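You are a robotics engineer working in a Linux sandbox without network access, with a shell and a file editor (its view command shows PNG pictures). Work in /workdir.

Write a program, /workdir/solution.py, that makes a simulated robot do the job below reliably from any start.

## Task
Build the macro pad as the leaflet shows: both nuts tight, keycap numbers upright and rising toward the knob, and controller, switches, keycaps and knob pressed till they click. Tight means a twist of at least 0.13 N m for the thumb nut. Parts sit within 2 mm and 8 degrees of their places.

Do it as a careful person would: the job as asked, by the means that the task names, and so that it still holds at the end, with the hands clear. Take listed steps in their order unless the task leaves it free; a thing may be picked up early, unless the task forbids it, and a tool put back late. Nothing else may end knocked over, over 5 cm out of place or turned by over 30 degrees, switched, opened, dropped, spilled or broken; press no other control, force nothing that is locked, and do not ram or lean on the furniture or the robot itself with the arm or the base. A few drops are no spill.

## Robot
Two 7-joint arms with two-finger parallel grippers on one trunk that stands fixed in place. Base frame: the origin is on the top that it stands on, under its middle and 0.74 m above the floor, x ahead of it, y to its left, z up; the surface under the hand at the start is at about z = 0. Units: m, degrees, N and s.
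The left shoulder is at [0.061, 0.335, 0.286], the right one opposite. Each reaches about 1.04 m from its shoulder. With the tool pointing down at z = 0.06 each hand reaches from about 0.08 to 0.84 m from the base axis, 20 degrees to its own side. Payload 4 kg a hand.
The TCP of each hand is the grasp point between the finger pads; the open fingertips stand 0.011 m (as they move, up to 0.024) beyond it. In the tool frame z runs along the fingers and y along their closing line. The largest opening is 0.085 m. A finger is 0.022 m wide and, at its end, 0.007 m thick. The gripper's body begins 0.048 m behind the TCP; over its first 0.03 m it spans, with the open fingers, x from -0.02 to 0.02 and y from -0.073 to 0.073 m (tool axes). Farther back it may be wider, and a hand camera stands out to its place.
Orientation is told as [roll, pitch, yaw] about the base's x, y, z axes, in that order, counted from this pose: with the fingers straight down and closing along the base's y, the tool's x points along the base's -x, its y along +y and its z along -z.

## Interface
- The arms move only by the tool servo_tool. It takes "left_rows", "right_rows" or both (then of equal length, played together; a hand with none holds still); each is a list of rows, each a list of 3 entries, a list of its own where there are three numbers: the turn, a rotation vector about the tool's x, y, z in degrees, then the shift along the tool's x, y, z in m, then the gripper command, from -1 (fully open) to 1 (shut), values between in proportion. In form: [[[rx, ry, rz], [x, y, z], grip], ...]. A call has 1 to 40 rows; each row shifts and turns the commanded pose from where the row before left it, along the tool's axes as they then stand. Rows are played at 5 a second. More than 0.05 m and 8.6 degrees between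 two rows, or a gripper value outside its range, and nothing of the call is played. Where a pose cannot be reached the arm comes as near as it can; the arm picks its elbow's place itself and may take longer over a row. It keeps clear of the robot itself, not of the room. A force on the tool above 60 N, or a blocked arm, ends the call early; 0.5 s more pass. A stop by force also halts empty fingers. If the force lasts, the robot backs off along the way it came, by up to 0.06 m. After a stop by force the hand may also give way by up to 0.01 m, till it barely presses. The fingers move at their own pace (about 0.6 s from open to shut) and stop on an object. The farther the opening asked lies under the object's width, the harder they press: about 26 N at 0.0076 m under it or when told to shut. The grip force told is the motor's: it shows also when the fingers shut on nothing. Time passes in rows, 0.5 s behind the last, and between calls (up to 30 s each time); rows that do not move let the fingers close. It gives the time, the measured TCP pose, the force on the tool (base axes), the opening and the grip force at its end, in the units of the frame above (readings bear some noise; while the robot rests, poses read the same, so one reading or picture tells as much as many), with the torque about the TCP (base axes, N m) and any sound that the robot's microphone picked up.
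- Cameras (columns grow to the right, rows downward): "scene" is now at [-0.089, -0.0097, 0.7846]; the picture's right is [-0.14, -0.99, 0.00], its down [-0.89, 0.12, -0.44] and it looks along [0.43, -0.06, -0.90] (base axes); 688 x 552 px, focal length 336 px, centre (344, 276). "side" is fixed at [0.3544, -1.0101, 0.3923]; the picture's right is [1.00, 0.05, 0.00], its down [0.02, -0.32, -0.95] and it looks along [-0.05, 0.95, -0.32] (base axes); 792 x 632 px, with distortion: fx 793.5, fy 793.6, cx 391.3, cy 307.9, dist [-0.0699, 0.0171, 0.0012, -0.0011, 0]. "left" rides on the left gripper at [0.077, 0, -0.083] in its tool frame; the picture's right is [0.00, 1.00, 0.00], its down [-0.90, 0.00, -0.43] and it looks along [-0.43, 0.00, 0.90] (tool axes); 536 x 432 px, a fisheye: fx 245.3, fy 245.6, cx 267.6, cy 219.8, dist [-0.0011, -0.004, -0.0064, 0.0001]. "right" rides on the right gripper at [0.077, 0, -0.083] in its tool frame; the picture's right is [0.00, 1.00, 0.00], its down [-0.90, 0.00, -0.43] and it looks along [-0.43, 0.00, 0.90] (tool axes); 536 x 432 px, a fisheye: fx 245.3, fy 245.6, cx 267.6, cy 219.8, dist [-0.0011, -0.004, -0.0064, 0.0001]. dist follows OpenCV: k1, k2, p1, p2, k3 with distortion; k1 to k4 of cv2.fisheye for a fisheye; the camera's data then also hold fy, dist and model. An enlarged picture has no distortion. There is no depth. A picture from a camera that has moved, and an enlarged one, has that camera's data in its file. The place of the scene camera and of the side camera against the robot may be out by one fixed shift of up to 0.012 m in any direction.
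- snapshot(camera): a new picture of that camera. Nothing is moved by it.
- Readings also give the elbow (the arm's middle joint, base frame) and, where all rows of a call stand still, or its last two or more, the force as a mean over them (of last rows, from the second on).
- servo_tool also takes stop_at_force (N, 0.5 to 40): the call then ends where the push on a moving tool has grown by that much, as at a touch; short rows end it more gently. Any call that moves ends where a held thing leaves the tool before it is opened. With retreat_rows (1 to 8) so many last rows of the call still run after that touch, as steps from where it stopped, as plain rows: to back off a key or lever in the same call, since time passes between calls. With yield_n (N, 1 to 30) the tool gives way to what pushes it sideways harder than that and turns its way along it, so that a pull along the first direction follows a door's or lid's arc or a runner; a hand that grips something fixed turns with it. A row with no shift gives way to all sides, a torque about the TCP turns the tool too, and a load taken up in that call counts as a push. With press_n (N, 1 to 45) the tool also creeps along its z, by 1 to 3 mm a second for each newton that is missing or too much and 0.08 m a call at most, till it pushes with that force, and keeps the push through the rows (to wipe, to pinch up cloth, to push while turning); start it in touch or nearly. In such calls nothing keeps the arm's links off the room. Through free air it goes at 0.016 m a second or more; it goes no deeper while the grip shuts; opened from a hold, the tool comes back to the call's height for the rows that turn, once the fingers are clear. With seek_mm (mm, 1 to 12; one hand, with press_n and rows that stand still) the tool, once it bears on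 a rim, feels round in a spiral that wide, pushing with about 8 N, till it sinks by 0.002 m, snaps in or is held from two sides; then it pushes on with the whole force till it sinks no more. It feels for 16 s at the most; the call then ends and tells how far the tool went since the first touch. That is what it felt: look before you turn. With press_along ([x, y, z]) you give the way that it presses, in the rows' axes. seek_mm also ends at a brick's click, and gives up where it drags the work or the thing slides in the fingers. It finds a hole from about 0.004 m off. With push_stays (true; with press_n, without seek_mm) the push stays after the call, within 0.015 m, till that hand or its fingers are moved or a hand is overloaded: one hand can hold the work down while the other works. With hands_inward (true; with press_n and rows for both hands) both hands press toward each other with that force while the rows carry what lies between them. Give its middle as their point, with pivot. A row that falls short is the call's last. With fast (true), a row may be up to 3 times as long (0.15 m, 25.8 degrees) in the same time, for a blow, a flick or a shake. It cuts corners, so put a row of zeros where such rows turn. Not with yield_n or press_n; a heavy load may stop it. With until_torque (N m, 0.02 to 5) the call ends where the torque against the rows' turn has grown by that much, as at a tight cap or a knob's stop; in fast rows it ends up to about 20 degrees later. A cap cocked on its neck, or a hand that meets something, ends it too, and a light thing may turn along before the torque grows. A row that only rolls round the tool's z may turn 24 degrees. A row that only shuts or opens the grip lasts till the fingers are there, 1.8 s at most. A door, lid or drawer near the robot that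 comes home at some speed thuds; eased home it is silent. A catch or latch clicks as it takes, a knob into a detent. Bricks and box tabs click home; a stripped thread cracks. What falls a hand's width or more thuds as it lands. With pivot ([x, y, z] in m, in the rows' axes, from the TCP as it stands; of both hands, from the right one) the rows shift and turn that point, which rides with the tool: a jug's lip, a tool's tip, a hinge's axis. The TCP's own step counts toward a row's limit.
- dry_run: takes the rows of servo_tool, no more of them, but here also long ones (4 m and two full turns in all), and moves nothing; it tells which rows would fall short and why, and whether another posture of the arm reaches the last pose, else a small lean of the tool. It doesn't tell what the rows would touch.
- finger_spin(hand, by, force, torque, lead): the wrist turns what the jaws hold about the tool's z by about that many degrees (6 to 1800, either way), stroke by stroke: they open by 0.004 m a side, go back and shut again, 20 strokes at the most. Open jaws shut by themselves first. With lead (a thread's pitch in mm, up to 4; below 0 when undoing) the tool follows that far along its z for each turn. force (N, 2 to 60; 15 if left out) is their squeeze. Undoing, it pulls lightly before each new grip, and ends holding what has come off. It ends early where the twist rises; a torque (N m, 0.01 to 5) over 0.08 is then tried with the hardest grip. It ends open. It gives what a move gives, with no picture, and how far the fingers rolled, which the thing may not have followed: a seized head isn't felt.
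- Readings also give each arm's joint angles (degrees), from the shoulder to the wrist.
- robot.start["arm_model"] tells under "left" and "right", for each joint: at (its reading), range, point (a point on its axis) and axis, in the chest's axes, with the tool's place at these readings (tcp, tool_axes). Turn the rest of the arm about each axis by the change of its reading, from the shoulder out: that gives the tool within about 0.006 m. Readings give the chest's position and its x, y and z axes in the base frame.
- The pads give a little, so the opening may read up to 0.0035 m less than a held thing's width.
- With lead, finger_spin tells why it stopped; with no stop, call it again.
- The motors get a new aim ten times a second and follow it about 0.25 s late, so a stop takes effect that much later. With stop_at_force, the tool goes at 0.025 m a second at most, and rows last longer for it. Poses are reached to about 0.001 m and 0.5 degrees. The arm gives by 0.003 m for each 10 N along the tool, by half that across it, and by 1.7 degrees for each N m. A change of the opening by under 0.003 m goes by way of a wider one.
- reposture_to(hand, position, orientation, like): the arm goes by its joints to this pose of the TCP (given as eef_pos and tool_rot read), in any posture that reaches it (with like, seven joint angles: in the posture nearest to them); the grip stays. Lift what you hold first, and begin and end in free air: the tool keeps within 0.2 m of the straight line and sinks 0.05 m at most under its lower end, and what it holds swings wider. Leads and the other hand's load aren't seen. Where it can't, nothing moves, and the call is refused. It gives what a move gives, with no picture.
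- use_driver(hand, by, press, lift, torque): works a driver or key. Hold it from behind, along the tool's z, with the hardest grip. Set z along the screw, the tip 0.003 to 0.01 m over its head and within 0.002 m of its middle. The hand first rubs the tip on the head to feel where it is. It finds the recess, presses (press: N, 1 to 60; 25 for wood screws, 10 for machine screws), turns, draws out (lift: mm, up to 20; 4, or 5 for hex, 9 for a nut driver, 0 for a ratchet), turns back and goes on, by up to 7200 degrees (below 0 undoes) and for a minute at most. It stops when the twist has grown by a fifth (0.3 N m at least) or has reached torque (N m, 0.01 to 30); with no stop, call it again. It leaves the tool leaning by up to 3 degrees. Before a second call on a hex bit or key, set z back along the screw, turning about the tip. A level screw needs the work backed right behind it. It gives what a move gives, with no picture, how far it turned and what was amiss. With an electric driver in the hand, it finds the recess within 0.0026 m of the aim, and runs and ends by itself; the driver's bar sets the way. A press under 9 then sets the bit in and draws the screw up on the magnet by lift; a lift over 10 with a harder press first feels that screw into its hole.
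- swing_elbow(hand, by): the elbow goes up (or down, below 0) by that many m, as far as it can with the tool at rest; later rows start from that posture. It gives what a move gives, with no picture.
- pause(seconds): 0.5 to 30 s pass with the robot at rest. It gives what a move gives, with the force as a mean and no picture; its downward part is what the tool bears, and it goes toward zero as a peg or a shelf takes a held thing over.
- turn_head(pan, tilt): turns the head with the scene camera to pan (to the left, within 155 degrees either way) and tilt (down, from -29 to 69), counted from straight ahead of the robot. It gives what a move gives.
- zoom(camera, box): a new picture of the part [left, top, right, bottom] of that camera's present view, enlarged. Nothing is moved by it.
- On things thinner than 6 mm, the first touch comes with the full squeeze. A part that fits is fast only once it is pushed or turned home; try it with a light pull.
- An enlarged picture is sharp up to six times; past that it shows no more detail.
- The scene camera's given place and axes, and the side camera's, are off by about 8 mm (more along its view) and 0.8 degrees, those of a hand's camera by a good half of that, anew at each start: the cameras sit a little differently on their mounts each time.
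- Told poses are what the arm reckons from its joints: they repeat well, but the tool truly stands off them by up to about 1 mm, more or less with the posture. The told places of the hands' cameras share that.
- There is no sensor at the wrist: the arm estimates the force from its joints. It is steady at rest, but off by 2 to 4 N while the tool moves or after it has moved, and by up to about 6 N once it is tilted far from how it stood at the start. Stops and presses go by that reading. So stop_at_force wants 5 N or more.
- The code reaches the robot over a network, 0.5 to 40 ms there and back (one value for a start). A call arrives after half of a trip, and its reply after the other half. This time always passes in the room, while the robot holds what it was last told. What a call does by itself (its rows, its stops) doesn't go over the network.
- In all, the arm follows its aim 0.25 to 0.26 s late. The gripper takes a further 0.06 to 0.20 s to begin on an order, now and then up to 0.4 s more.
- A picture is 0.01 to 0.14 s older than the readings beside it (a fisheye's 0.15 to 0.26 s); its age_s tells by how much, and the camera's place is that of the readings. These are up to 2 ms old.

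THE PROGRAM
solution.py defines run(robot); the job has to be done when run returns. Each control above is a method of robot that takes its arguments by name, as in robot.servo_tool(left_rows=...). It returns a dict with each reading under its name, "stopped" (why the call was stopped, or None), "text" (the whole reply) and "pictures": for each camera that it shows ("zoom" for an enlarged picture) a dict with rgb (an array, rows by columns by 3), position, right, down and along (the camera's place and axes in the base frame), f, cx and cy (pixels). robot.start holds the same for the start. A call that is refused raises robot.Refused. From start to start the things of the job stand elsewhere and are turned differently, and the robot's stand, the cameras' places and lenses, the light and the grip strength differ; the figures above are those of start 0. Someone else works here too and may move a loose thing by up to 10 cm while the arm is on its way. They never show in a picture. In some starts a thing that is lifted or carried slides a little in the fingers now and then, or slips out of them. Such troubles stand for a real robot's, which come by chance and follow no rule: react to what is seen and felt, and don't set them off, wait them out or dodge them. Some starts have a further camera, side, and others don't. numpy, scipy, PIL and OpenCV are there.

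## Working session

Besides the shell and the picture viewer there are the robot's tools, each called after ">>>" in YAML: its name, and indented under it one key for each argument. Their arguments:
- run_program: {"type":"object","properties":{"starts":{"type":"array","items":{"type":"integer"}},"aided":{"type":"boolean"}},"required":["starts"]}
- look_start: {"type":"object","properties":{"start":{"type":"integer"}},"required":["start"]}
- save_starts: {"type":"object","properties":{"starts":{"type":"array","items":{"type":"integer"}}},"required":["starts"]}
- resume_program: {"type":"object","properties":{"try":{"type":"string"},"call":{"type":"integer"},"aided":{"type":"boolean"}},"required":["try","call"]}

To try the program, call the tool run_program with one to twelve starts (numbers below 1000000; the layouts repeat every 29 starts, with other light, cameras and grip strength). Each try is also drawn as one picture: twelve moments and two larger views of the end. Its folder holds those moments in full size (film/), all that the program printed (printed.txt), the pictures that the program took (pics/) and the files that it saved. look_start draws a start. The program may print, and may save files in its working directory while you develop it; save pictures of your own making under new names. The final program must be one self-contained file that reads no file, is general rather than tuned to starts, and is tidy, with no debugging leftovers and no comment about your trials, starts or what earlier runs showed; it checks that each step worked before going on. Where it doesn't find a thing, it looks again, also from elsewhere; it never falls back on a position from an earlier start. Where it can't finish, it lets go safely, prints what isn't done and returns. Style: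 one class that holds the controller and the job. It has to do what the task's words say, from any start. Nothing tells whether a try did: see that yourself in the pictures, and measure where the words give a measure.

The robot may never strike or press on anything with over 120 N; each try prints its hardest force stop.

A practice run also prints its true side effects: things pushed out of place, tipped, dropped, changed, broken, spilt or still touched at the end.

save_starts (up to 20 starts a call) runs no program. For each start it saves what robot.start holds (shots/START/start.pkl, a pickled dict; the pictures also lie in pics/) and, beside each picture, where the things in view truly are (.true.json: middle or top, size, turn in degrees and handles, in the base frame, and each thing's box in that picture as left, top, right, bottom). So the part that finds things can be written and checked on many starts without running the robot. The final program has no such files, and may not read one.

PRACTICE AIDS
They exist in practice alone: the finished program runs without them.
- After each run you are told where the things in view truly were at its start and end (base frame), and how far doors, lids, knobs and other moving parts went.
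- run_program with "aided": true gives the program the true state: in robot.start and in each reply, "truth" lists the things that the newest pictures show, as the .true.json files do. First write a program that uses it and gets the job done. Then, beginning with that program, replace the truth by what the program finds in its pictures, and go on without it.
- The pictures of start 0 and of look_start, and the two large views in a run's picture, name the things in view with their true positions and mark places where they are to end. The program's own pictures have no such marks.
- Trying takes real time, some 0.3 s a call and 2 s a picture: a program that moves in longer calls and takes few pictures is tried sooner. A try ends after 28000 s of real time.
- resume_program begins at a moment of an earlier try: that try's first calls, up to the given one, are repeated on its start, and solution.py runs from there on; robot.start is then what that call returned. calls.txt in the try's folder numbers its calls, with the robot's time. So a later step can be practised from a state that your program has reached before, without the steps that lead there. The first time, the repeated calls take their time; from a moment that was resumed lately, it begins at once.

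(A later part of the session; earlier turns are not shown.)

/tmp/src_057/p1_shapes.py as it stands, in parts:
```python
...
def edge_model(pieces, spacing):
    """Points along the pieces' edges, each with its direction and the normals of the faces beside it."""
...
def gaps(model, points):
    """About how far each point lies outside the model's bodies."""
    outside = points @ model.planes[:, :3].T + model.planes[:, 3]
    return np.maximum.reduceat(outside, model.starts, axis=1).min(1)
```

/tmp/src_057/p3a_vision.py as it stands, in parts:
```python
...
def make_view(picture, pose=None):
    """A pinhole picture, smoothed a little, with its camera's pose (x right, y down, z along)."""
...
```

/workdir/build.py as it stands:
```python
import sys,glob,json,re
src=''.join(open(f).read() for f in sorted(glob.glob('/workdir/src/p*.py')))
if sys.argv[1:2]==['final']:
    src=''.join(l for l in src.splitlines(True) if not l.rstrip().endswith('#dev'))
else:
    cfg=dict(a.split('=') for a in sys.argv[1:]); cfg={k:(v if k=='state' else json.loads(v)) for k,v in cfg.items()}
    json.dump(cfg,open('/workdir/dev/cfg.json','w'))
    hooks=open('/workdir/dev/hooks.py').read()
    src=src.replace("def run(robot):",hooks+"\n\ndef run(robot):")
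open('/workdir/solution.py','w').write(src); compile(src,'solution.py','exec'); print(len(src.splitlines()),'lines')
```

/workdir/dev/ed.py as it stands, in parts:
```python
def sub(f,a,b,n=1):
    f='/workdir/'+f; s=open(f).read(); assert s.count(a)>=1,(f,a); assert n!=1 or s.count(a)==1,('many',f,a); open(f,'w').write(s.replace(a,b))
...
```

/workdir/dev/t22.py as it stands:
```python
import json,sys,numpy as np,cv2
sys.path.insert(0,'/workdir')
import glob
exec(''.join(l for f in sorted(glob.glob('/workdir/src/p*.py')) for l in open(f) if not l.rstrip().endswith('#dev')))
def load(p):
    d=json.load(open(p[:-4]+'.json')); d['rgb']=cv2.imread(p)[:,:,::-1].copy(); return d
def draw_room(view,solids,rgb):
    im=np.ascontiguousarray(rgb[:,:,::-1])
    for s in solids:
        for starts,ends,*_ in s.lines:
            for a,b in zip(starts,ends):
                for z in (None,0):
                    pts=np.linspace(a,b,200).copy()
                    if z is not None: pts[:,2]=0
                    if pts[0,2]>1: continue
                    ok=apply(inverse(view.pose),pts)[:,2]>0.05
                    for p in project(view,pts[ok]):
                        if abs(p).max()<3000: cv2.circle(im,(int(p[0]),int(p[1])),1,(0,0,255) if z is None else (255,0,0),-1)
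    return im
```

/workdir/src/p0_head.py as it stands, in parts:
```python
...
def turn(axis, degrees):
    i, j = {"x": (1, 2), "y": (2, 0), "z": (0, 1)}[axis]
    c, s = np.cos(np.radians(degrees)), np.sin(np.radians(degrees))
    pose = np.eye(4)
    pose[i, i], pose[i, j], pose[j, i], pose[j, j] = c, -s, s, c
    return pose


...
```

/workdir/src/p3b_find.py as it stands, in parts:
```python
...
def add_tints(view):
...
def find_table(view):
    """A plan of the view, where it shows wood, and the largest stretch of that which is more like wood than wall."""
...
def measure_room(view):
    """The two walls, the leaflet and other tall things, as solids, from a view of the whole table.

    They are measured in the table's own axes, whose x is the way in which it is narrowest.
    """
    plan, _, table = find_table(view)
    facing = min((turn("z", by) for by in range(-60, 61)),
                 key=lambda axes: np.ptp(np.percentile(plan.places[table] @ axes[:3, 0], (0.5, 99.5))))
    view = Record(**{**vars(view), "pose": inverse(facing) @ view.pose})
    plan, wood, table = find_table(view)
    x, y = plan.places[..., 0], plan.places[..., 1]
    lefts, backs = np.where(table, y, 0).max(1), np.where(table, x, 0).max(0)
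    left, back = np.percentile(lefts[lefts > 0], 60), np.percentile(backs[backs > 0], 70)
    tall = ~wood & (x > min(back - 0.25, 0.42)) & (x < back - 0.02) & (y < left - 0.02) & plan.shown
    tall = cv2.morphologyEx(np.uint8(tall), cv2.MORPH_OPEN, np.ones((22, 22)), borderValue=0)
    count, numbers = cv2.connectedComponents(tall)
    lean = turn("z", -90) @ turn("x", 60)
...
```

```bash
cd /workdir; cat src/p6d_job.py | grep -v '#dev' | sed -n 1,330p
```

```text
    # ------------------------------------------------------------ the pad

    def note_fitted(self, part, seat):
        self.fitted.append((part, seat))
        self.update_assembly()

    def update_assembly(self):
        pieces = list(self.kit.base.model.pieces)
        for part, seat in self.fitted:
            pieces += placed(part.model.pieces, seat)
        self.assembly = edge_model(pieces, 0.8)

    def find_pad(self):
        """Finds the base with all that is on it."""
        whole = Record(**{**vars(self.kit.base), "model": self.assembly})
        if self.fitted:
            whole.colours = ("dark", "yellow", "green", "grey")
        found = self.find(whole, None if self.pad is None else self.pad[:3, 3])
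        self.pad = fit(self.assembly, levelled(found.pose), [found.view], (3, 3, 0.7, 0.1, 0.1, 2))

    def correct_scene_camera(self):
        """Shifts what the head's camera saw by as much as it is out at the base."""
        views, offsets = self.surveys[:1], itertools.product(np.arange(-0.024, 0.025, 0.008), repeat=2)
        poses = [fit(self.assembly, shift(x, y) @ self.pad, views, (10, 10, 0.01, 0.01, 0.01, 1), (4, 3, 2, 1.3))
                 for x, y in offsets]
        seen = max(poses, key=lambda pose: match(self.assembly, pose, views))
        self.scene_error = shift(*(self.pad - seen)[:2, 3])
        self.align_surveys()
        self.update_room()

    def measure_pad(self, views, cover):
        """Measures the pad anew in views from close by; tells whether it is still where it was."""
        for view in views:
            view.covers = [view.covers[0], cover]
        leeway = (1.5, 1.5, 0.5, 0.15, 0.15, 0.4)
        pose = fit(self.assembly, levelled(self.pad), views, leeway, (20, 12, 8, 5, 3, 2, 1.3))
        if match(self.assembly, pose, views) < 0.58:
            starts = [levelled(pose) @ shift(x * MM, y * MM) for x in range(-4, 5) for y in range(-2, 3)]
            pose = max(pose, search(self.assembly, starts, views, leeway, 2),
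                       key=lambda pose: match(self.assembly, pose, views))
        clear = match(self.assembly, pose, views)
        if clear > 0.43:
            self.pad = pose
        return clear > 0.43

    # ------------------------------------------------------------ setting parts in

    def height_in_seat(self, part, pose, seat):
        """How high above its seat a part is, given its pose in the pad's frame; None if it is beside it or askew."""
        own, step = inverse(seat) @ pose, 360 if part.legend else part.likeness
        skew = 0 if part.round else abs((heading(own) + step / 2) % step - step / 2)
        straight = np.linalg.norm(own[:2, 3]) < 1.8 * MM and max(tilt(own), skew) < (3 if part.long else 8)
        return own[2, 3] if straight and own[2, 3] > -2.5 * MM else None

    def set_in(self, hand, seat):
        """Carries the held part to its seat and lowers it in as far as it goes lightly; tells whether it went in."""
        load = self.held[hand]
        part, arrived, misses = load.part, False, 0

        def tool_at(height):
            if part.round:
                way.target = seat @ turn("z", heading(inverse(self.pad) @ way.column.bottom @ load.pose))
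            return self.pad @ raised(way.target, height) @ inverse(load.pose)

        for _ in range(6):
            way = self.seating(hand, load, seat)
            if way is None:
                break
            if not arrived or angle(way.column.top, self.aim[hand]) > 25:
                if arrived:
                    self.leave(hand)
                arrived = self.enter(way.column)
                if not (arrived and self.measure_held(hand)):
                    break
                if angle(tool_at(0), way.column.bottom) > 3:
                    continue
            planned = tool_at(0)
            views = self.look_at_seat(hand, seat, tool_at(part.entry + (0.014 if part.long else 0.009)))
            if not self.measure_held(hand, views):
                break
            if not self.measure_pad(views, (part.model, self.tool(hand) @ load.pose)):
                self.leave(hand)
                self.find_pad()
                arrived = False
                continue
            if distance(planned, tool_at(0)) > 0.008 or angle(planned, tool_at(0)) > 4:
                continue
            if self.berth(inverse(self.pad) @ tool_at(way.height), load.width + 4 * MM) < 0.8:
                break
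            if part.long:
                self.glide(hand, tool_at(part.entry + 0.014))
                self.glide(hand, tool_at(part.entry + 0.006), 0.05)
                if not self.measure_held(hand):
                    break
            else:
                self.glide(hand, tool_at(self.aim[hand][2, 3] - tool_at(0)[2, 3]))
                if self.glide(hand, tool_at(part.entry + 2.5 * MM), stop_at_force=10):
                    break
            self.nudge(hand, tool_at(part.entry + 2.5 * MM))
            self.clicked = False
            self.glide(hand, tool_at(way.height + min(part.slack[0], 0)), 0.01, stop_at_force=7)
            if not self.clicked:
                self.measure_held(hand)
            if self.clicked:  # the least pull would now draw it out again, or the switch under it
                self.glide(hand, raised(self.tool(hand), -1.2 * MM))
                return True
            height = self.height_in_seat(part, inverse(self.pad) @ self.tool(hand) @ load.pose, seat)
            if height is not None and height < part.started and not (part.legend and self.clicks_missing()):
                return True
            self.glide(hand, raised(self.aim[hand], max(part.entry - (height or 0), 0) + 0.005), 0.04)
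            misses += 1
            if misses == 3 or not self.holds(hand) or part.legend and self.clicks_missing():
                break
        self.leave(hand)
        return False

    def look_at_seat(self, hand, seat, above):
        """Pictures of the held part and its seat together; a long part is held aside to show the studs."""
        load = self.held[hand]
        if not load.part.long:
            self.glide(hand, raised(above, 0.018))
            self.glide(hand, above, stop_at_force=10)
            return [self.look(hand, apply(self.pad @ seat, (0, 0, load.part.entry + 0.005)), 4.5)]
        aside = max((above @ shift(y=side * 0.05) for side in (-1, 1)),
                    key=lambda tool: self.clearance(hand, self.joints(hand), tool, load.width, load))
        self.glide(hand, raised(aside, 0.025))
        self.glide(hand, aside, 0.08)
        between = (aside[:3, 3] - above[:3, 3]) / 2
        return [self.look(hand, apply(self.pad, (x * MM, y * MM, 0.035)) + between, 2.8) for x, y in STUDS]

    def install(self, part, seat):
        """Fetches a part and fixes it in its seat, starting over whenever a step does not work out.

        It breaks off where a part that was fitted before pops loose.
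        """
        near, self.clicked = self.whereabouts.pop(part.name, None), False
        self.refuted, self.failed_grasps, self.failed_presses = [], [], []
        if part is self.kit.nut:
            upright = itertools.product(HANDS, self.over_stud(seat, 0))
            self.stud_lean = 0 if any(self.column(hand, tool, 0.026, 0.015) for hand, tool in upright) else 20
        for _ in range(14):
            if self.clicks_missing():
                self.whereabouts[part.name] = near
                return
            found = self.find(part, near, self.pad @ seat)
            near, self.lost_at = apply(found.pose, part.middle), None
            on_seat = distance(levelled(found.pose), levelled(self.pad @ seat)) < 4 * MM and tilt(found.pose) < 8
            if on_seat and self.fasten(found.hand, part, seat):
                return
            plan = self.plan_pick(part, found, seat)
            if plan is None or plan.blocked or len(self.failed_grasps) > 2:
                near = self.drag(part, found)
                continue
            hand = plan.column.hand
            picked = self.pick_up(found, plan)
            self.failed_grasps = [] if picked else self.failed_grasps
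            if picked or self.lost_at is not None:
                for view in self.surveys:
                    view.covers.append((part.model, found.pose))
            went_in = picked and plan.seat is not None and self.set_in(hand, seat)
            fell_in = self.lost_at is not None and np.linalg.norm((self.lost_at - (self.pad @ seat)[:3, 3])[:2]) < 0.035
            if (went_in or fell_in) and self.fasten(hand, part, seat):
                return
            if self.holds(hand):
                near = self.put_down(hand)
                if plan.seat is not None and len(part.seats) > 1:  # another of its kind may lie in the way
                    near = (self.pad @ seat)[:3, 3]
            elif picked or self.lost_at is not None:
                near = (self.pad @ seat)[:3, 3] if self.lost_at is None else self.lost_at
        raise RuntimeError(f"the {part.name} would not go into its place")

    # ------------------------------------------------------------ fixing parts

    def see_in_seat(self, hand, part, seat):
        """The pose of a part that is in or on its seat, in the pad's frame; None if it is not there."""
        places = [(x * MM, y * MM, 0) for x, y in STUDS] if part.long else [part.middle]
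        views = [self.look(hand, apply(self.pad @ seat, place), 4.5) for place in places]
        if not self.measure_pad(views, (part.model, self.pad @ seat @ shift(z=part.entry / 4))):
            return None
        for view in views:
            view.covers = view.covers[:1]
        headings = np.arange(0, part.likeness, 7.5) if part.round else [0]
        starts = [self.pad @ raised(seat, height) @ turn("z", by)
                  for height in np.arange(0, part.entry, MM) for by in headings]
        pose = search(part.model, starts, views, (0.4, 0.4, 2, 1.5, 1.5, 6), 3)
        clear = match(part.model, pose, views)
        return inverse(self.pad) @ pose if clear > 0.8 * part.clear else None

    def over_stud(self, seat, lean):
        """Tool poses with the fingertips just over a stud. It takes a lean where that is too near or too far."""
        return [upright_tool(apply(self.pad @ seat, (0, 0, 0.01)), by, signed) @ shift(z=-0.024)
                for by in range(0, 360, 30) for signed in {lean, -lean}]

    def stud_axis(self, hand, seat):
        """A pose in the tool's frame whose z runs down the stud; an upright tool simply rolls."""
        return inverse(self.aim[hand]) @ self.pad @ seat @ POINTING_DOWN if self.stud_lean else np.eye(4)

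    def free_roll(self, hand, seat):
        """How far the hand can be turned back and forth round a stud from where it is; the elbow swings along."""
        limits, axis = [], self.stud_axis(hand, seat)
        for way in (-5, 5):
            joints, by = self.joints(hand), 0
            while abs(by) < 300:
                tool, turned = (self.aim[hand] @ screw(axis, by + more) for more in (0, way))
                before, joints = joints, follow(hand, joints, difference(turned, tool))
                beyond = np.maximum(JOINT_LOW - joints, joints - JOINT_HIGH) > 0
                beyond[2] = abs(joints[2]) > 50
                strained = (beyond & (np.abs(joints) > np.abs(before))).any() or joints[3] < min(before[3] - 1, 22)
                gap = self.clearance(hand, joints, turned, 0.03)
                if strained or gap < min(self.clearance(hand, before, tool, 0.03), 0.003):
                    break
                by += way
            limits.append(by)
        return limits

    def reach_for(self, hand, tools, opening):
        """Goes to just above the handiest of some tool poses over the pad, each with a cost; gives its column."""
        options = []
        for other in (hand, other_hand(hand)):
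            columns = [(self.column(other, tool, opening, 0.015), cost) for tool, cost in tools]
            options += [(self.effort(column) + cost + (other != hand), column) for column, cost in columns if column]
        for _, column in sorted(options, key=lambda option: option[0])[:3]:
            self.glide(hand, raised(self.aim[hand], max(column.near[2, 3] - self.aim[hand][2, 3], 0)), 0.08)
            self.opening[column.hand] = opening
            beside = column.hand == hand and np.abs(column.joints - self.joints(hand)).max() < 40
            if not beside:
                self.leave(hand, 0)
            if beside or self.enter(column):
                self.glide(column.hand, column.near, 0.08)
                return column
        raise RuntimeError("neither hand reaches the place")

    def screw_down(self, hand, seat):
        """Runs the nut down its stud, and on till the hardest grip slips round it; tells whether it is tight.

        The nut looks the same every 22.5 degrees. Each stroke is half of that off a whole number of these,
        so the next picture shows whether the nut went along. The first stroke of a new grip tells nothing,
        since the nut then settles between the pads.
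        """
        nut, width, stuck = self.kit.nut, 17.7 * MM, 0
        pose = inverse(self.pad) @ self.tool(hand) @ self.held[hand].pose if self.holds(hand) else seat
        for _ in range(100):
            back, forth = self.free_roll(hand, seat)
            low = pose[2, 3] - seat[2, 3] < 1.2 * MM
            regrip = not self.holds(hand) or forth < 30 or back < -30 and forth < 100 and not low
            if regrip:
                self.held[hand] = None
                self.set_opening(hand, width + 8 * MM)
                self.roll(hand, self.stud_axis(hand, seat), back)
                pose, forth = self.see_in_seat(hand, nut, seat), self.free_roll(hand, seat)[1]
                if pose is None:
                    return False
                tips = apply(self.pad @ pose, (0, 0, (4.5 + 0.05 * self.stud_lean) * MM))
                lean = self.stud_lean * np.sign(self.aim[hand][2, 0])
                self.nudge(hand, upright_tool(tips, heading(self.aim[hand]), lean) @ shift(z=-finger_reach(width)))
                self.set_opening(hand, 0)
                self.held[hand] = Record(part=nut, pose=inverse(self.tool(hand)) @ self.pad @ pose, width=width)
                self.glide(hand, raised(self.aim[hand], -MM))
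            longest = min(turns_left(pose, seat), forth - 35 * (regrip and low))
            by, before = max((longest - 11.25) // 22.5, 1) * 22.5 + 11.25, pose
            if forth < 30 or self.roll(hand, self.stud_axis(hand, seat), by, by / 360 * PITCH):
                return False
            pose = self.see_in_seat(hand, nut, seat)
            if pose is None or not self.holds(hand):
                return False
            turned = abs((heading(pose) - heading(before) + 11.25) % 22.5 - 11.25)
            if not regrip:
                stuck = stuck + 1 if low and turned < 4 else 0
            if stuck == 3:
                return True
        return False

    def press(self, hand, part, seat, hard):
        """Presses on a part with the shut fingers, till it clicks if it is one that does; tells with which hand."""
        aside = 3.4 * MM * (part is self.kit.switch)  # one finger only, lest the stem wedge between the two
        above = part.slack[1] + 2 * MM
        column = self.reach_for(hand, self.touching(apply(self.pad @ seat, part.top), above, aside), 0)
        hand = column.hand
        self.nudge(hand, column.bottom)
        for force in ((24, 32) if hard else (24,)) if part.clicks else (8,):
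            self.glide(hand, raised(column.bottom, -above - force * ARM_GIVE), 0.015, stop_at_force=force + 8)
            if self.clicked:
                break
        if self.width(hand) > 1.5 * MM:
            self.set_opening(hand, 0.012)
        self.glide(hand, column.near, 0.08)
        self.failed_presses += [column.bottom] * (part.clicks and not self.clicked)
        return hand

    def fasten(self, hand, part, seat):
        """Fixes a part that has been set, or has fallen, into its seat; tells whether it then sits as it should."""
        nut, in_seat = part is self.kit.nut, self.holds(hand)
        for attempt in range(5):
            if nut and in_seat and attempt:
                hand = self.reach_for(hand, [(tool, 0) for tool in self.over_stud(seat, self.stud_lean)], 0.026).hand
            fixed = in_seat and (not nut or self.screw_down(hand, seat))
            self.let_go(hand)
            if in_seat and not nut and (part.clicks or attempt):
                hand = self.press(hand, part, seat, attempt > 0)
            else:
                self.glide(hand, raised(self.aim[hand], 0.025), 0.08)
            self.opening[hand] = 0.05
            self.leave(hand, 0)
            if not in_seat:
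                hand = self.hover(apply(self.pad, seat[:3, 3]), 0.17, [hand, other_hand(hand)]) or hand
            pose = self.see_in_seat(hand, part, seat)
            height = None if pose is None else self.height_in_seat(part, pose, seat)
            in_seat = height is not None and height < part.entry - (not part.clicks) * 2 * MM
            flush = in_seat and height < 1.4 * MM
            if part.clicks and self.clicked and fixed:
                done = flush or not in_seat or attempt > 1
            else:
                done = flush and fixed and (attempt > 1 or not part.clicks)
            if done:
                self.note_fitted(part, seat @ turn("z", heading(pose) if nut else 0))
                return True
            if not in_seat:
                return False
        raise RuntimeError(f"the {part.name} is in its place but does not go home")

    def clicks_missing(self):
        """How many fitted parts have popped loose or have not clicked, going by all that was heard."""
        return max(sum(part.clicks for part, _ in self.fitted) - self.clicks - self.unclicked, 0)

    def press_loosened(self):
        """While a click is missing, presses the fitted parts again, the likeliest first."""
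        def unlikeliness(top):
            part, seat = top
            places = self.pops or [apply(self.pad, self.fitted[-1][1][:3, 3])]
```

```bash
cd /workdir; ls runs/057*/pics 2>/dev/null | head -20; ls runs | tail -30; cat > /tmp/fac.py <<'E'
exec(open('/workdir/dev/t22.py').read())
import os
for r in sorted(glob.glob('/workdir/runs/057_*')+glob.glob('/workdir/runs/054_*')):
    ps=sorted(glob.glob(r+'/pics/*_scene.png'))
    for p in ps[1:2]:
        v=add_tints(make_view(load(p)))
        plan,_,table=find_table(v)
        P=plan.places[table]
        out=[]
        for pc in ((0.5,99.5),(85,99.5),(92,99.7),(75,99.5)):
            out.append(min(range(-60,61),key=lambda by: np.ptp(np.percentile(P@turn('z',by)[:3,0],pc))))
        print(os.path.basename(r),os.path.basename(p),out)
E
python3 /tmp/fac.py
```

```text
runs/057_start20/pics:
000_left.json
000_left.png
000_right.json
000_right.png
000_scene.json
000_scene.png
000_side.json
000_side.png
005_zoom.json
005_zoom.png
010_zoom.json
010_zoom.png
014_scene.json
014_scene.png
015_zoom.json
015_zoom.png
016_zoom.json
016_zoom.png
017_zoom.json
053_start156
054_start204
054_start205
054_start207
054_start208
054_start210
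054_start213
054_start214
054_start216
054_start218
054_start219
054_start221
054_start222
055_start218
056_start204
056_start218
056_start219
056_start221
057_start20
057_start203
057_start21
057_start22
057_start23
057_start24
057_start247
057_start25
057_start250
057_start26
057_start27
057_start28
054_start204 014_scene.png [1, 1, 1, 1]
054_start205 014_scene.png [1, 1, 1, 1]
054_start207 014_scene.png [0, 2, 1, 2]
054_start208 014_scene.png [0, 0, -1, 0]
054_start210 014_scene.png [-1, -1, -1, -1]
054_start213 014_scene.png [1, 1, 1, 1]
054_start214 014_scene.png [1, 1, 1, 1]
054_start216 014_scene.png [-1, -1, -1, -1]
054_start218 014_scene.png [1, 2, 1, 2]
054_start219 014_scene.png [-1, -1, -1, -1]
054_start221 015_scene.png [0, 0, 0, 0]
054_start222 014_scene.png [1, 1, 0, 1]
057_start20 014_scene.png [-2, -2, -2, -2]
057_start203 014_scene.png [0, 1, 1, 1]
057_start21 014_scene.png [0, 1, 1, 1]
057_start22 014_scene.png [-41, 40, 42, -39]
057_start23 014_scene.png [0, 0, 0, 0]
057_start24 014_scene.png [0, 0, 0, 0]
057_start247 015_scene.png [0, 0, 0, 0]
057_start25 015_scene.png [0, 1, 0, 1]
057_start250 015_scene.png [0, 0, 1, 0]
057_start26 014_scene.png [0, 0, 1, 0]
057_start27 014_scene.png [0, 0, 0, 0]
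057_start28 014_scene.png [-1, -1, -1, -1]
```

```bash
cd /workdir; cat > /tmp/fac2.py <<'E'
exec(open('/workdir/dev/t22.py').read())
d=load('/workdir/runs/057_start22/pics/014_scene.png')
v=add_tints(make_view(d))
s=measure_room(v)
im=draw_room(v,s,d['rgb'])
plan,wood,table=find_table(v)
t=np.uint8(table*200+wood*50)[::-1,::-1]
t=cv2.resize(t,None,fx=552/t.shape[0],fy=552/t.shape[0],interpolation=cv2.INTER_NEAREST)
cv2.imwrite('/tmp/r22.png',np.hstack([im,cv2.cvtColor(t,cv2.COLOR_GRAY2BGR)]))
E
python3 /tmp/fac2.py
```

```text
(no output)
```

View /tmp/r22.png

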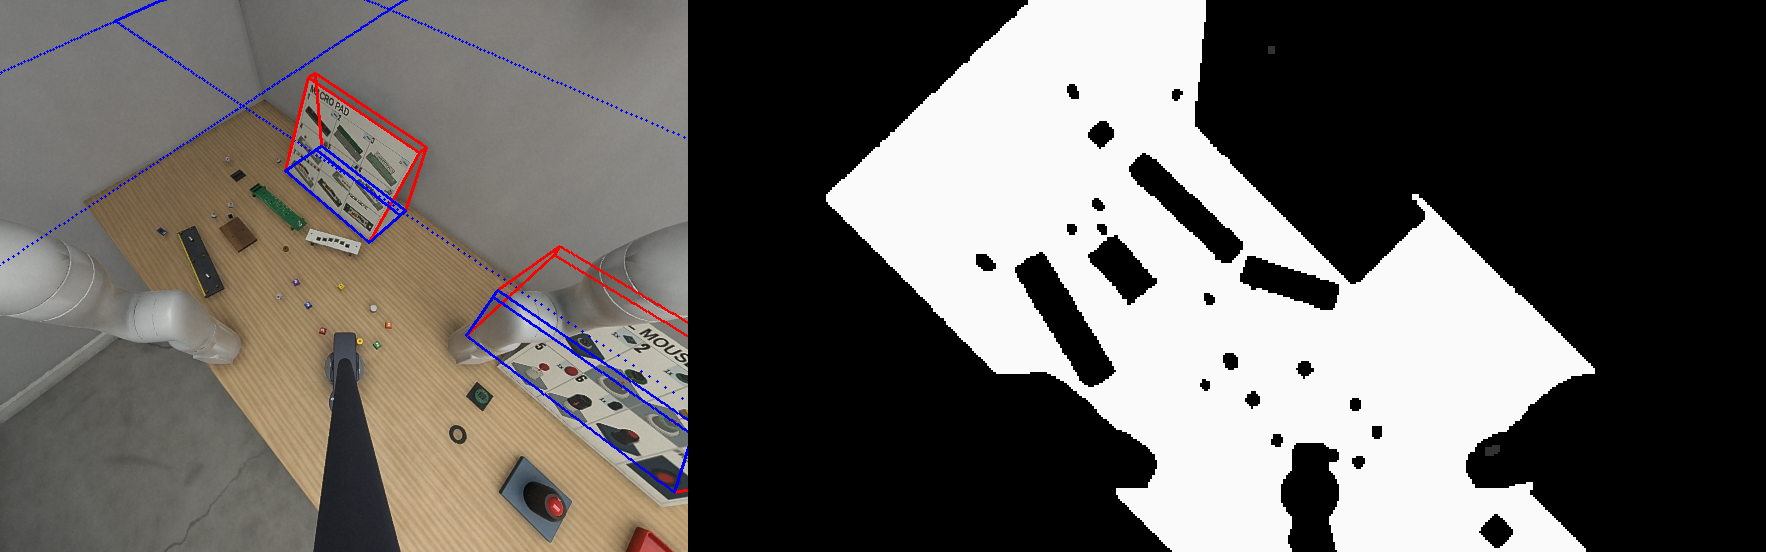

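```bash
cd /workdir; cat > /tmp/e1.py <<'E'
exec(open('/workdir/dev/ed.py').read())
sub('/workdir/src/p3b_find.py','''    They are measured in the table's own axes, whose x is the way in which it is narrowest.
    """
    plan, _, table = find_table(view)
    facing = min((turn("z", by) for by in range(-60, 61)),
                 key=lambda axes: np.ptp(np.percentile(plan.places[table] @ axes[:3, 0], (0.5, 99.5))))
''','''    They are measured in the table's own axes, whose x runs across the longest of its edges.
    """
    plan, _, table = find_table(view)
    rim = plan.places[table & (cv2.erode(np.uint8(table), np.ones((3, 3))) == 0)]
    facing = max((turn("z", by) for by in range(-60, 61, 3)),
                 key=lambda axes: np.sum(np.histogram(rim @ axes[:3, 0], 100, (-1.5, 1.5))[0] ** 2))
''')
E
cat dev/ed.py; python3 /tmp/e1.py; cat > /tmp/fac.py <<'E'
exec(open('/workdir/dev/t22.py').read())
import os
old={}
exec(''.join(l for f in sorted(glob.glob('/tmp/src_057/p*.py')) for l in open(f) if not l.rstrip().endswith('#dev')),old)
g=np.array([(x,y,z) for x in np.arange(0,0.9,0.02) for y in np.arange(-0.8,0.8,0.02) for z in (0.03,0.15)])
for r in sorted(glob.glob('/workdir/runs/057_*')+glob.glob('/workdir/runs/054_*')):
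    ps=sorted(glob.glob(r+'/pics/*_scene.png'))
    for p in ps[1:2]:
        v=add_tints(make_view(load(p)))
        plan,_,table=find_table(v)
        rim = plan.places[table & (cv2.erode(np.uint8(table), np.ones((3, 3))) == 0)]
        sc={by: np.sum(np.histogram(rim @ turn('z',by)[:3, 0], 100, (-1.5, 1.5))[0] ** 2) for by in range(-60,61,3)}
        top=sorted(sc,key=sc.get)[::-1][:4]
        a=measure_room(v); b=old['measure_room'](v)
        ga,gb=gaps(edge_model(a,1000),g),gaps(edge_model(b,1000),g)
        near=(ga>0)&(ga<0.05)|(gb>0)&(gb<0.05)
        print(os.path.basename(r),[(t,round(sc[t]/sc[top[0]],2)) for t in top],len(a),len(b),np.round(np.abs(ga-gb)[near].max(),3))
E
python3 /tmp/fac.py; python3 /tmp/fac2.py
```

```text
def sub(f,a,b,n=1):
    f='/workdir/'+f; s=open(f).read(); assert s.count(a)>=1,(f,a); assert n!=1 or s.count(a)==1,('many',f,a); open(f,'w').write(s.replace(a,b))
def between(f,a,b,new):
    f='/workdir/'+f; s=open(f).read(); i=s.index(a); j=s.index(b,i+1) if b else len(s); open(f,'w').write(s[:i]+new+s[j:])
054_start204 [(0, np.float64(1.0)), (3, np.float64(0.78)), (-3, np.float64(0.77)), (12, np.float64(0.73))] 4 4 0.019
054_start205 [(0, np.float64(1.0)), (3, np.float64(0.82)), (6, np.float64(0.8)), (12, np.float64(0.77))] 4 4 0.018
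054_start207 [(0, np.float64(1.0)), (3, np.float64(0.83)), (-3, np.float64(0.77)), (6, np.float64(0.77))] 4 4 0.0
054_start208 [(0, np.float64(1.0)), (-3, np.float64(0.92)), (-6, np.float64(0.86)), (6, np.float64(0.86))] 4 4 0.0
054_start210 [(0, np.float64(1.0)), (-3, np.float64(0.88)), (-6, np.float64(0.83)), (3, np.float64(0.83))] 4 3 0.191
054_start213 [(0, np.float64(1.0)), (3, np.float64(0.77)), (-3, np.float64(0.76)), (-9, np.float64(0.71))] 3 3 0.014
054_start214 [(0, np.float64(1.0)), (3, np.float64(0.84)), (-3, np.float64(0.79)), (9, np.float64(0.76))] 4 4 0.019
054_start216 [(0, np.float64(1.0)), (-3, np.float64(0.89)), (-6, np.float64(0.82)), (3, np.float64(0.79))] 4 4 0.017
054_start218 [(0, np.float64(1.0)), (3, np.float64(0.86)), (-6, np.float64(0.83)), (-3, np.float64(0.82))] 4 4 0.016
054_start219 [(0, np.float64(1.0)), (-3, np.float64(0.83)), (3, np.float64(0.76)), (-6, np.float64(0.74))] 4 4 0.017
054_start221 [(0, np.float64(1.0)), (-3, np.float64(0.79)), (3, np.float64(0.76)), (-6, np.float64(0.73))] 4 4 0.0
054_start222 [(0, np.float64(1.0)), (3, np.float64(0.86)), (-3, np.float64(0.86)), (6, np.float64(0.82))] 4 4 0.018
057_start20 [(-3, np.float64(1.0)), (0, np.float64(0.97)), (-6, np.float64(0.86)), (3, np.float64(0.83))] 4 4 0.037
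057_start203 [(0, np.float64(1.0)), (3, np.float64(0.88)), (-3, np.float64(0.85)), (6, np.float64(0.82))] 4 4 0.0
057_start21 [(0, np.float64(1.0)), (3, np.float64(0.74)), (-3, np.float64(0.73)), (-6, np.float64(0.7))] 4 4 0.0
057_start22 [(-45, np.float64(1.0)), (-42, np.float64(0.92)), (-48, np.float64(0.89)), (-39, np.float64(0.83))] 4 3 0.473
057_start23 [(0, np.float64(1.0)), (3, np.float64(0.8)), (-3, np.float64(0.78)), (6, np.float64(0.72))] 4 4 0.0
057_start24 [(0, np.float64(1.0)), (-3, np.float64(0.78)), (3, np.float64(0.76)), (-6, np.float64(0.74))] 4 4 0.0
057_start247 [(0, np.float64(1.0)), (-3, np.float64(0.81)), (-6, np.float64(0.78)), (3, np.float64(0.76))] 4 4 0.0
057_start25 [(0, np.float64(1.0)), (-3, np.float64(0.79)), (3, np.float64(0.74)), (-6, np.float64(0.72))] 4 4 0.0
057_start250 [(0, np.float64(1.0)), (3, np.float64(0.76)), (-3, np.float64(0.76)), (-6, np.float64(0.75))] 4 4 0.0
057_start26 [(0, np.float64(1.0)), (-3, np.float64(0.79)), (3, np.float64(0.77)), (6, np.float64(0.71))] 4 4 0.0
057_start27 [(0, np.float64(1.0)), (-3, np.float64(0.76)), (9, np.float64(0.74)), (3, np.float64(0.73))] 4 4 0.0
057_start28 [(0, np.float64(1.0)), (-3, np.float64(0.85)), (3, np.float64(0.83)), (-6, np.float64(0.79))] 4 4 0.015Traceback (most recent call last):
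  File "/tmp/e1.py", line 2, in <module>
    sub('/workdir/src/p3b_find.py','''    They are measured in the table's own axes, whose x is the way in which it is narrowest.
    ~~~^^^^^^^^^^^^^^^^^^^^^^^^^^^^^^^^^^^^^^^^^^^^^^^^^^^^^^^^^^^^^^^^^^^^^^^^^^^^^^^^^^^^^^^^^^^^^^^^^^^^^^^^^^^^^^^^^^^^^^^^^^
        """
        ^^^
    ...<8 lines>...
                     key=lambda axes: np.sum(np.histogram(rim @ axes[:3, 0], 100, (-1.5, 1.5))[0] ** 2))
                     ^^^^^^^^^^^^^^^^^^^^^^^^^^^^^^^^^^^^^^^^^^^^^^^^^^^^^^^^^^^^^^^^^^^^^^^^^^^^^^^^^^^
    ''')
    ^^^^
  File "<string>", line 2, in sub
FileNotFoundError: [Errno 2] No such file or directory: '/workdir//workdir/src/p3b_find.py'
```

```bash
cd /workdir; sed -i "s#sub('/workdir/src#sub('src#; s#range(-60, 61, 3)#range(-60, 61, 5)#" /tmp/e1.py; python3 /tmp/e1.py; sed -i 's/range(-60,61,3)/range(-60,61,5)/; s/round(sc\[t\]\/sc\[top\[0\]\],2)/float(round(sc[t]\/sc[top[0]],2))/' /tmp/fac.py; python3 /tmp/fac.py; python3 /tmp/fac2.py; grep -n "surveys\[:7\]" -r src devlib.py
```

```text
054_start204 [(0, 1.0), (5, 0.74), (-5, 0.74), (10, 0.72)] 4 4 0.0
054_start205 [(0, 1.0), (5, 0.8), (10, 0.75), (15, 0.75)] 4 4 0.0
054_start207 [(0, 1.0), (5, 0.77), (-5, 0.76), (10, 0.75)] 4 4 0.0
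054_start208 [(0, 1.0), (5, 0.87), (-5, 0.86), (-10, 0.85)] 4 4 0.0
054_start210 [(0, 1.0), (-5, 0.83), (5, 0.8), (10, 0.78)] 3 3 0.0
054_start213 [(0, 1.0), (5, 0.71), (-5, 0.71), (-10, 0.7)] 3 3 0.0
054_start214 [(0, 1.0), (5, 0.77), (10, 0.75), (-5, 0.74)] 4 4 0.0
054_start216 [(0, 1.0), (-5, 0.83), (5, 0.78), (-10, 0.76)] 4 4 0.0
054_start218 [(0, 1.0), (-5, 0.83), (5, 0.8), (-10, 0.78)] 4 4 0.0
054_start219 [(0, 1.0), (-5, 0.75), (5, 0.73), (-10, 0.7)] 4 4 0.0
054_start221 [(0, 1.0), (-5, 0.74), (5, 0.72), (-10, 0.7)] 4 4 0.0
054_start222 [(0, 1.0), (-5, 0.82), (10, 0.8), (5, 0.8)] 4 4 0.0
057_start20 [(0, 1.0), (-5, 0.91), (-10, 0.84), (5, 0.84)] 4 4 0.0
057_start203 [(0, 1.0), (5, 0.85), (10, 0.82), (-5, 0.8)] 4 4 0.0
057_start21 [(0, 1.0), (5, 0.71), (-5, 0.7), (-10, 0.68)] 4 4 0.0
057_start22 [(-45, 1.0), (-40, 0.85), (-30, 0.83), (-25, 0.83)] 4 3 0.516
057_start23 [(0, 1.0), (5, 0.75), (15, 0.72), (-5, 0.71)] 4 4 0.0
057_start24 [(0, 1.0), (-5, 0.74), (-10, 0.73), (5, 0.72)] 4 4 0.0
057_start247 [(0, 1.0), (-5, 0.78), (5, 0.75), (-10, 0.73)] 4 4 0.0
057_start25 [(0, 1.0), (5, 0.72), (-10, 0.72), (-5, 0.71)] 4 4 0.0
057_start250 [(0, 1.0), (-5, 0.75), (5, 0.74), (10, 0.71)] 4 4 0.0
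057_start26 [(0, 1.0), (-5, 0.73), (5, 0.72), (10, 0.71)] 4 4 0.0
057_start27 [(0, 1.0), (5, 0.73), (-5, 0.71), (10, 0.7)] 4 4 0.0
057_start28 [(0, 1.0), (-5, 0.8), (5, 0.78), (-10, 0.77)] 4 4 0.0
```

View /tmp/r22.png

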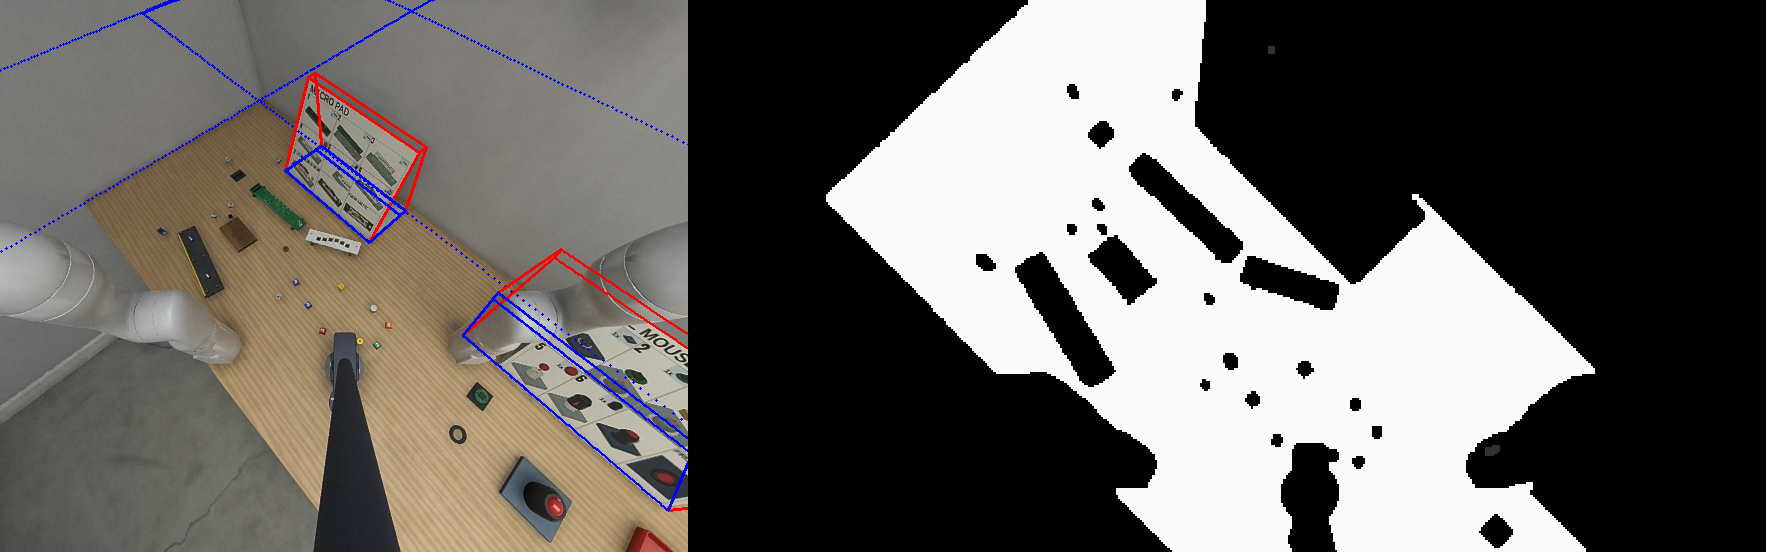

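```bash
cd /workdir; python3 build.py; grep -n "surveys" devlib.py | head; nproc
```

```text
2270 lines
2
```

>>> run_program:
  starts: [22,51,80]

```text
start 22: the program ran to its end; ended at 1628 s after 1196 calls; force stops 0; side effects: none; picture: runs/058_start22/film.png
truly, at the start (base frame, m): macro pad base middle [0.325, 0.451, 0.017], turned -148.0 degrees; circuit board middle [0.53, 0.229, 0.023], turned -133.0 degrees; switch plate middle [0.388, 0.036, 0.014], turned -108.0 degrees; thumb nut middle [0.365, 0.187, 0.006], turned -24.0 degrees; thumb nut middle [0.072, -0.042, 0.006], turned 39.0 degrees; blue controller middle [0.429, 0.597, 0.006], turned 145.0 degrees; key switch middle [0.537, 0.391, 0.008], turned 116.0 degrees; key switch middle [0.203, 0.192, 0.008], turned -22.0 degrees; key switch middle [0.75, 0.44, 0.008], turned 66.0 degrees; key switch middle [0.746, 0.248, 0.008], turned -116.0 degrees; key switch middle [0.493, 0.385, 0.007], turned 115.0 degrees; key switch middle [0.492, 0.439, 0.008], turned 165.0 degrees; red keycap middle [0.102, 0.061, 0.006], turned -106.0 degrees; orange keycap middle [0.119, -0.124, 0.006], turned 175.0 degrees; yellow keycap middle [0.235, 0.01, 0.006], turned -141.0 degrees; green keycap middle [0.063, -0.089, 0.006], turned -142.0 degrees
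truly, at the end (base frame, m): macro pad base middle [0.324, 0.459, 0.017], turned -151.0 degrees; circuit board middle [0.324, 0.459, 0.029], turned -151.0 degrees; switch plate middle [0.324, 0.46, 0.022], turned -151.0 degrees; thumb nut middle [0.393, 0.492, 0.03], turned 5.0 degrees; thumb nut middle [0.26, 0.417, 0.03], turned 48.0 degrees; blue controller middle [0.422, 0.513, 0.026], turned -151.0 degrees; key switch middle [0.334, 0.462, 0.026], turned -150.0 degrees; key switch middle [0.3, 0.443, 0.026], turned 29.0 degrees; key switch middle [0.281, 0.438, 0.026], turned 29.0 degrees; key switch middle [0.348, 0.475, 0.026], turned 29.0 degrees; key switch middle [0.319, 0.45, 0.026], turned 120.0 degrees; key switch middle [0.363, 0.488, 0.026], turned -151.0 degrees; red keycap middle [0.363, 0.488, 0.037], turned -151.0 degrees; orange keycap middle [0.348, 0.475, 0.037], turned -151.0 degrees; yellow keycap middle [0.334, 0.462, 0.037], turned -151.0 degrees; green keycap middle [0.319, 0.45, 0.037], turned -148.0 degrees
The macro pad is built.

start 51: the program ran to its end; ended at 1861 s after 1318 calls; force stops 0; side effects: none; picture: runs/058_start51/film.png
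truly, at the start (base frame, m): macro pad base middle [0.325, 0.451, 0.017], turned -148.0 degrees; circuit board middle [0.53, 0.229, 0.023], turned -133.0 degrees; switch plate middle [0.388, 0.036, 0.014], turned -108.0 degrees; thumb nut middle [0.365, 0.187, 0.006], turned -24.0 degrees; thumb nut middle [0.072, -0.042, 0.006], turned 39.0 degrees; blue controller middle [0.429, 0.597, 0.006], turned 145.0 degrees; key switch middle [0.537, 0.391, 0.008], turned 116.0 degrees; key switch middle [0.203, 0.192, 0.008], turned -22.0 degrees; key switch middle [0.75, 0.44, 0.008], turned 66.0 degrees; key switch middle [0.746, 0.248, 0.008], turned -116.0 degrees; key switch middle [0.493, 0.385, 0.007], turned 115.0 degrees; key switch middle [0.492, 0.439, 0.008], turned 165.0 degrees; red keycap middle [0.102, 0.061, 0.006], turned -106.0 degrees; orange keycap middle [0.119, -0.124, 0.006], turned 175.0 degrees; yellow keycap middle [0.235, 0.01, 0.006], turned -141.0 degrees; green keycap middle [0.063, -0.089, 0.006], turned -142.0 degrees
truly, at the end (base frame, m): macro pad base middle [0.328, 0.447, 0.017], turned -149.0 degrees; circuit board middle [0.328, 0.447, 0.029], turned -149.0 degrees; switch plate middle [0.328, 0.447, 0.022], turned -149.0 degrees; thumb nut middle [0.265, 0.403, 0.03], turned 60.0 degrees; thumb nut middle [0.396, 0.482, 0.03], turned -163.0 degrees; blue controller middle [0.424, 0.504, 0.026], turned -149.0 degrees; key switch middle [0.351, 0.464, 0.026], turned -149.0 degrees; key switch middle [0.305, 0.43, 0.026], turned -150.0 degrees; key switch middle [0.286, 0.425, 0.026], turned 30.0 degrees; key switch middle [0.366, 0.477, 0.026], turned 122.0 degrees; key switch middle [0.323, 0.437, 0.026], turned 122.0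 degrees; key switch middle [0.338, 0.45, 0.026], turned 31.0 degrees; red keycap middle [0.366, 0.477, 0.037], turned -149.0 degrees; orange keycap middle [0.351, 0.464, 0.037], turned -149.0 degrees; yellow keycap middle [0.338, 0.45, 0.037], turned -148.0 degrees; green keycap middle [0.323, 0.437, 0.037], turned -148.0 degrees
The macro pad is built.

start 80: the program ran to its end; ended at 2252 s after 1669 calls; force stops 0; side effects: none; picture: runs/058_start80/film.png
truly, at the start (base frame, m): macro pad base middle [0.325, 0.451, 0.017], turned -148.0 degrees; circuit board middle [0.53, 0.229, 0.023], turned -133.0 degrees; switch plate middle [0.388, 0.036, 0.014], turned -108.0 degrees; thumb nut middle [0.365, 0.187, 0.006], turned -24.0 degrees; thumb nut middle [0.072, -0.042, 0.006], turned 39.0 degrees; blue controller middle [0.429, 0.597, 0.006], turned 145.0 degrees; key switch middle [0.537, 0.391, 0.008], turned 116.0 degrees; key switch middle [0.203, 0.192, 0.008], turned -22.0 degrees; key switch middle [0.75, 0.44, 0.008], turned 66.0 degrees; key switch middle [0.746, 0.248, 0.008], turned -116.0 degrees; key switch middle [0.493, 0.385, 0.007], turned 115.0 degrees; key switch middle [0.492, 0.439, 0.008], turned 165.0 degrees; red keycap middle [0.102, 0.061, 0.006], turned -106.0 degrees; orange keycap middle [0.119, -0.124, 0.006], turned 175.0 degrees; yellow keycap middle [0.235, 0.01, 0.006], turned -141.0 degrees; green keycap middle [0.063, -0.089, 0.006], turned -142.0 degrees
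truly, at the end (base frame, m): macro pad base middle [0.325, 0.453, 0.017], turned -149.0 degrees; circuit board middle [0.325, 0.453, 0.029], turned -149.0 degrees; switch plate middle [0.325, 0.453, 0.022], turned -149.0 degrees; thumb nut middle [0.393, 0.488, 0.03], turned 11.0 degrees; thumb nut middle [0.262, 0.41, 0.03], turned 9.0 degrees; blue controller middle [0.421, 0.51, 0.026], turned -149.0 degrees; key switch middle [0.283, 0.431, 0.026], turned 121.0 degrees; key switch middle [0.32, 0.443, 0.026], turned -150.0 degrees; key switch middle [0.302, 0.436, 0.026], turned -149.0 degrees; key switch middle [0.349, 0.47, 0.026], turned 30.0 degrees; key switch middle [0.335, 0.456, 0.026], turned 121.0 degrees; key switch middle [0.363, 0.483, 0.026], turned -149.0 degrees; red keycap middle [0.363, 0.483, 0.037], turned -149.0 degrees; orange keycap middle [0.349, 0.47, 0.037], turned -152.0 degrees; yellow keycap middle [0.335, 0.456, 0.037], turned -149.0 degrees; green keycap middle [0.32, 0.443, 0.037], turned -149.0 degrees
Cannot go on: neither hand reaches the place.
Not fitted: knob.
Parts that are in place but not clicked home: 1.
```

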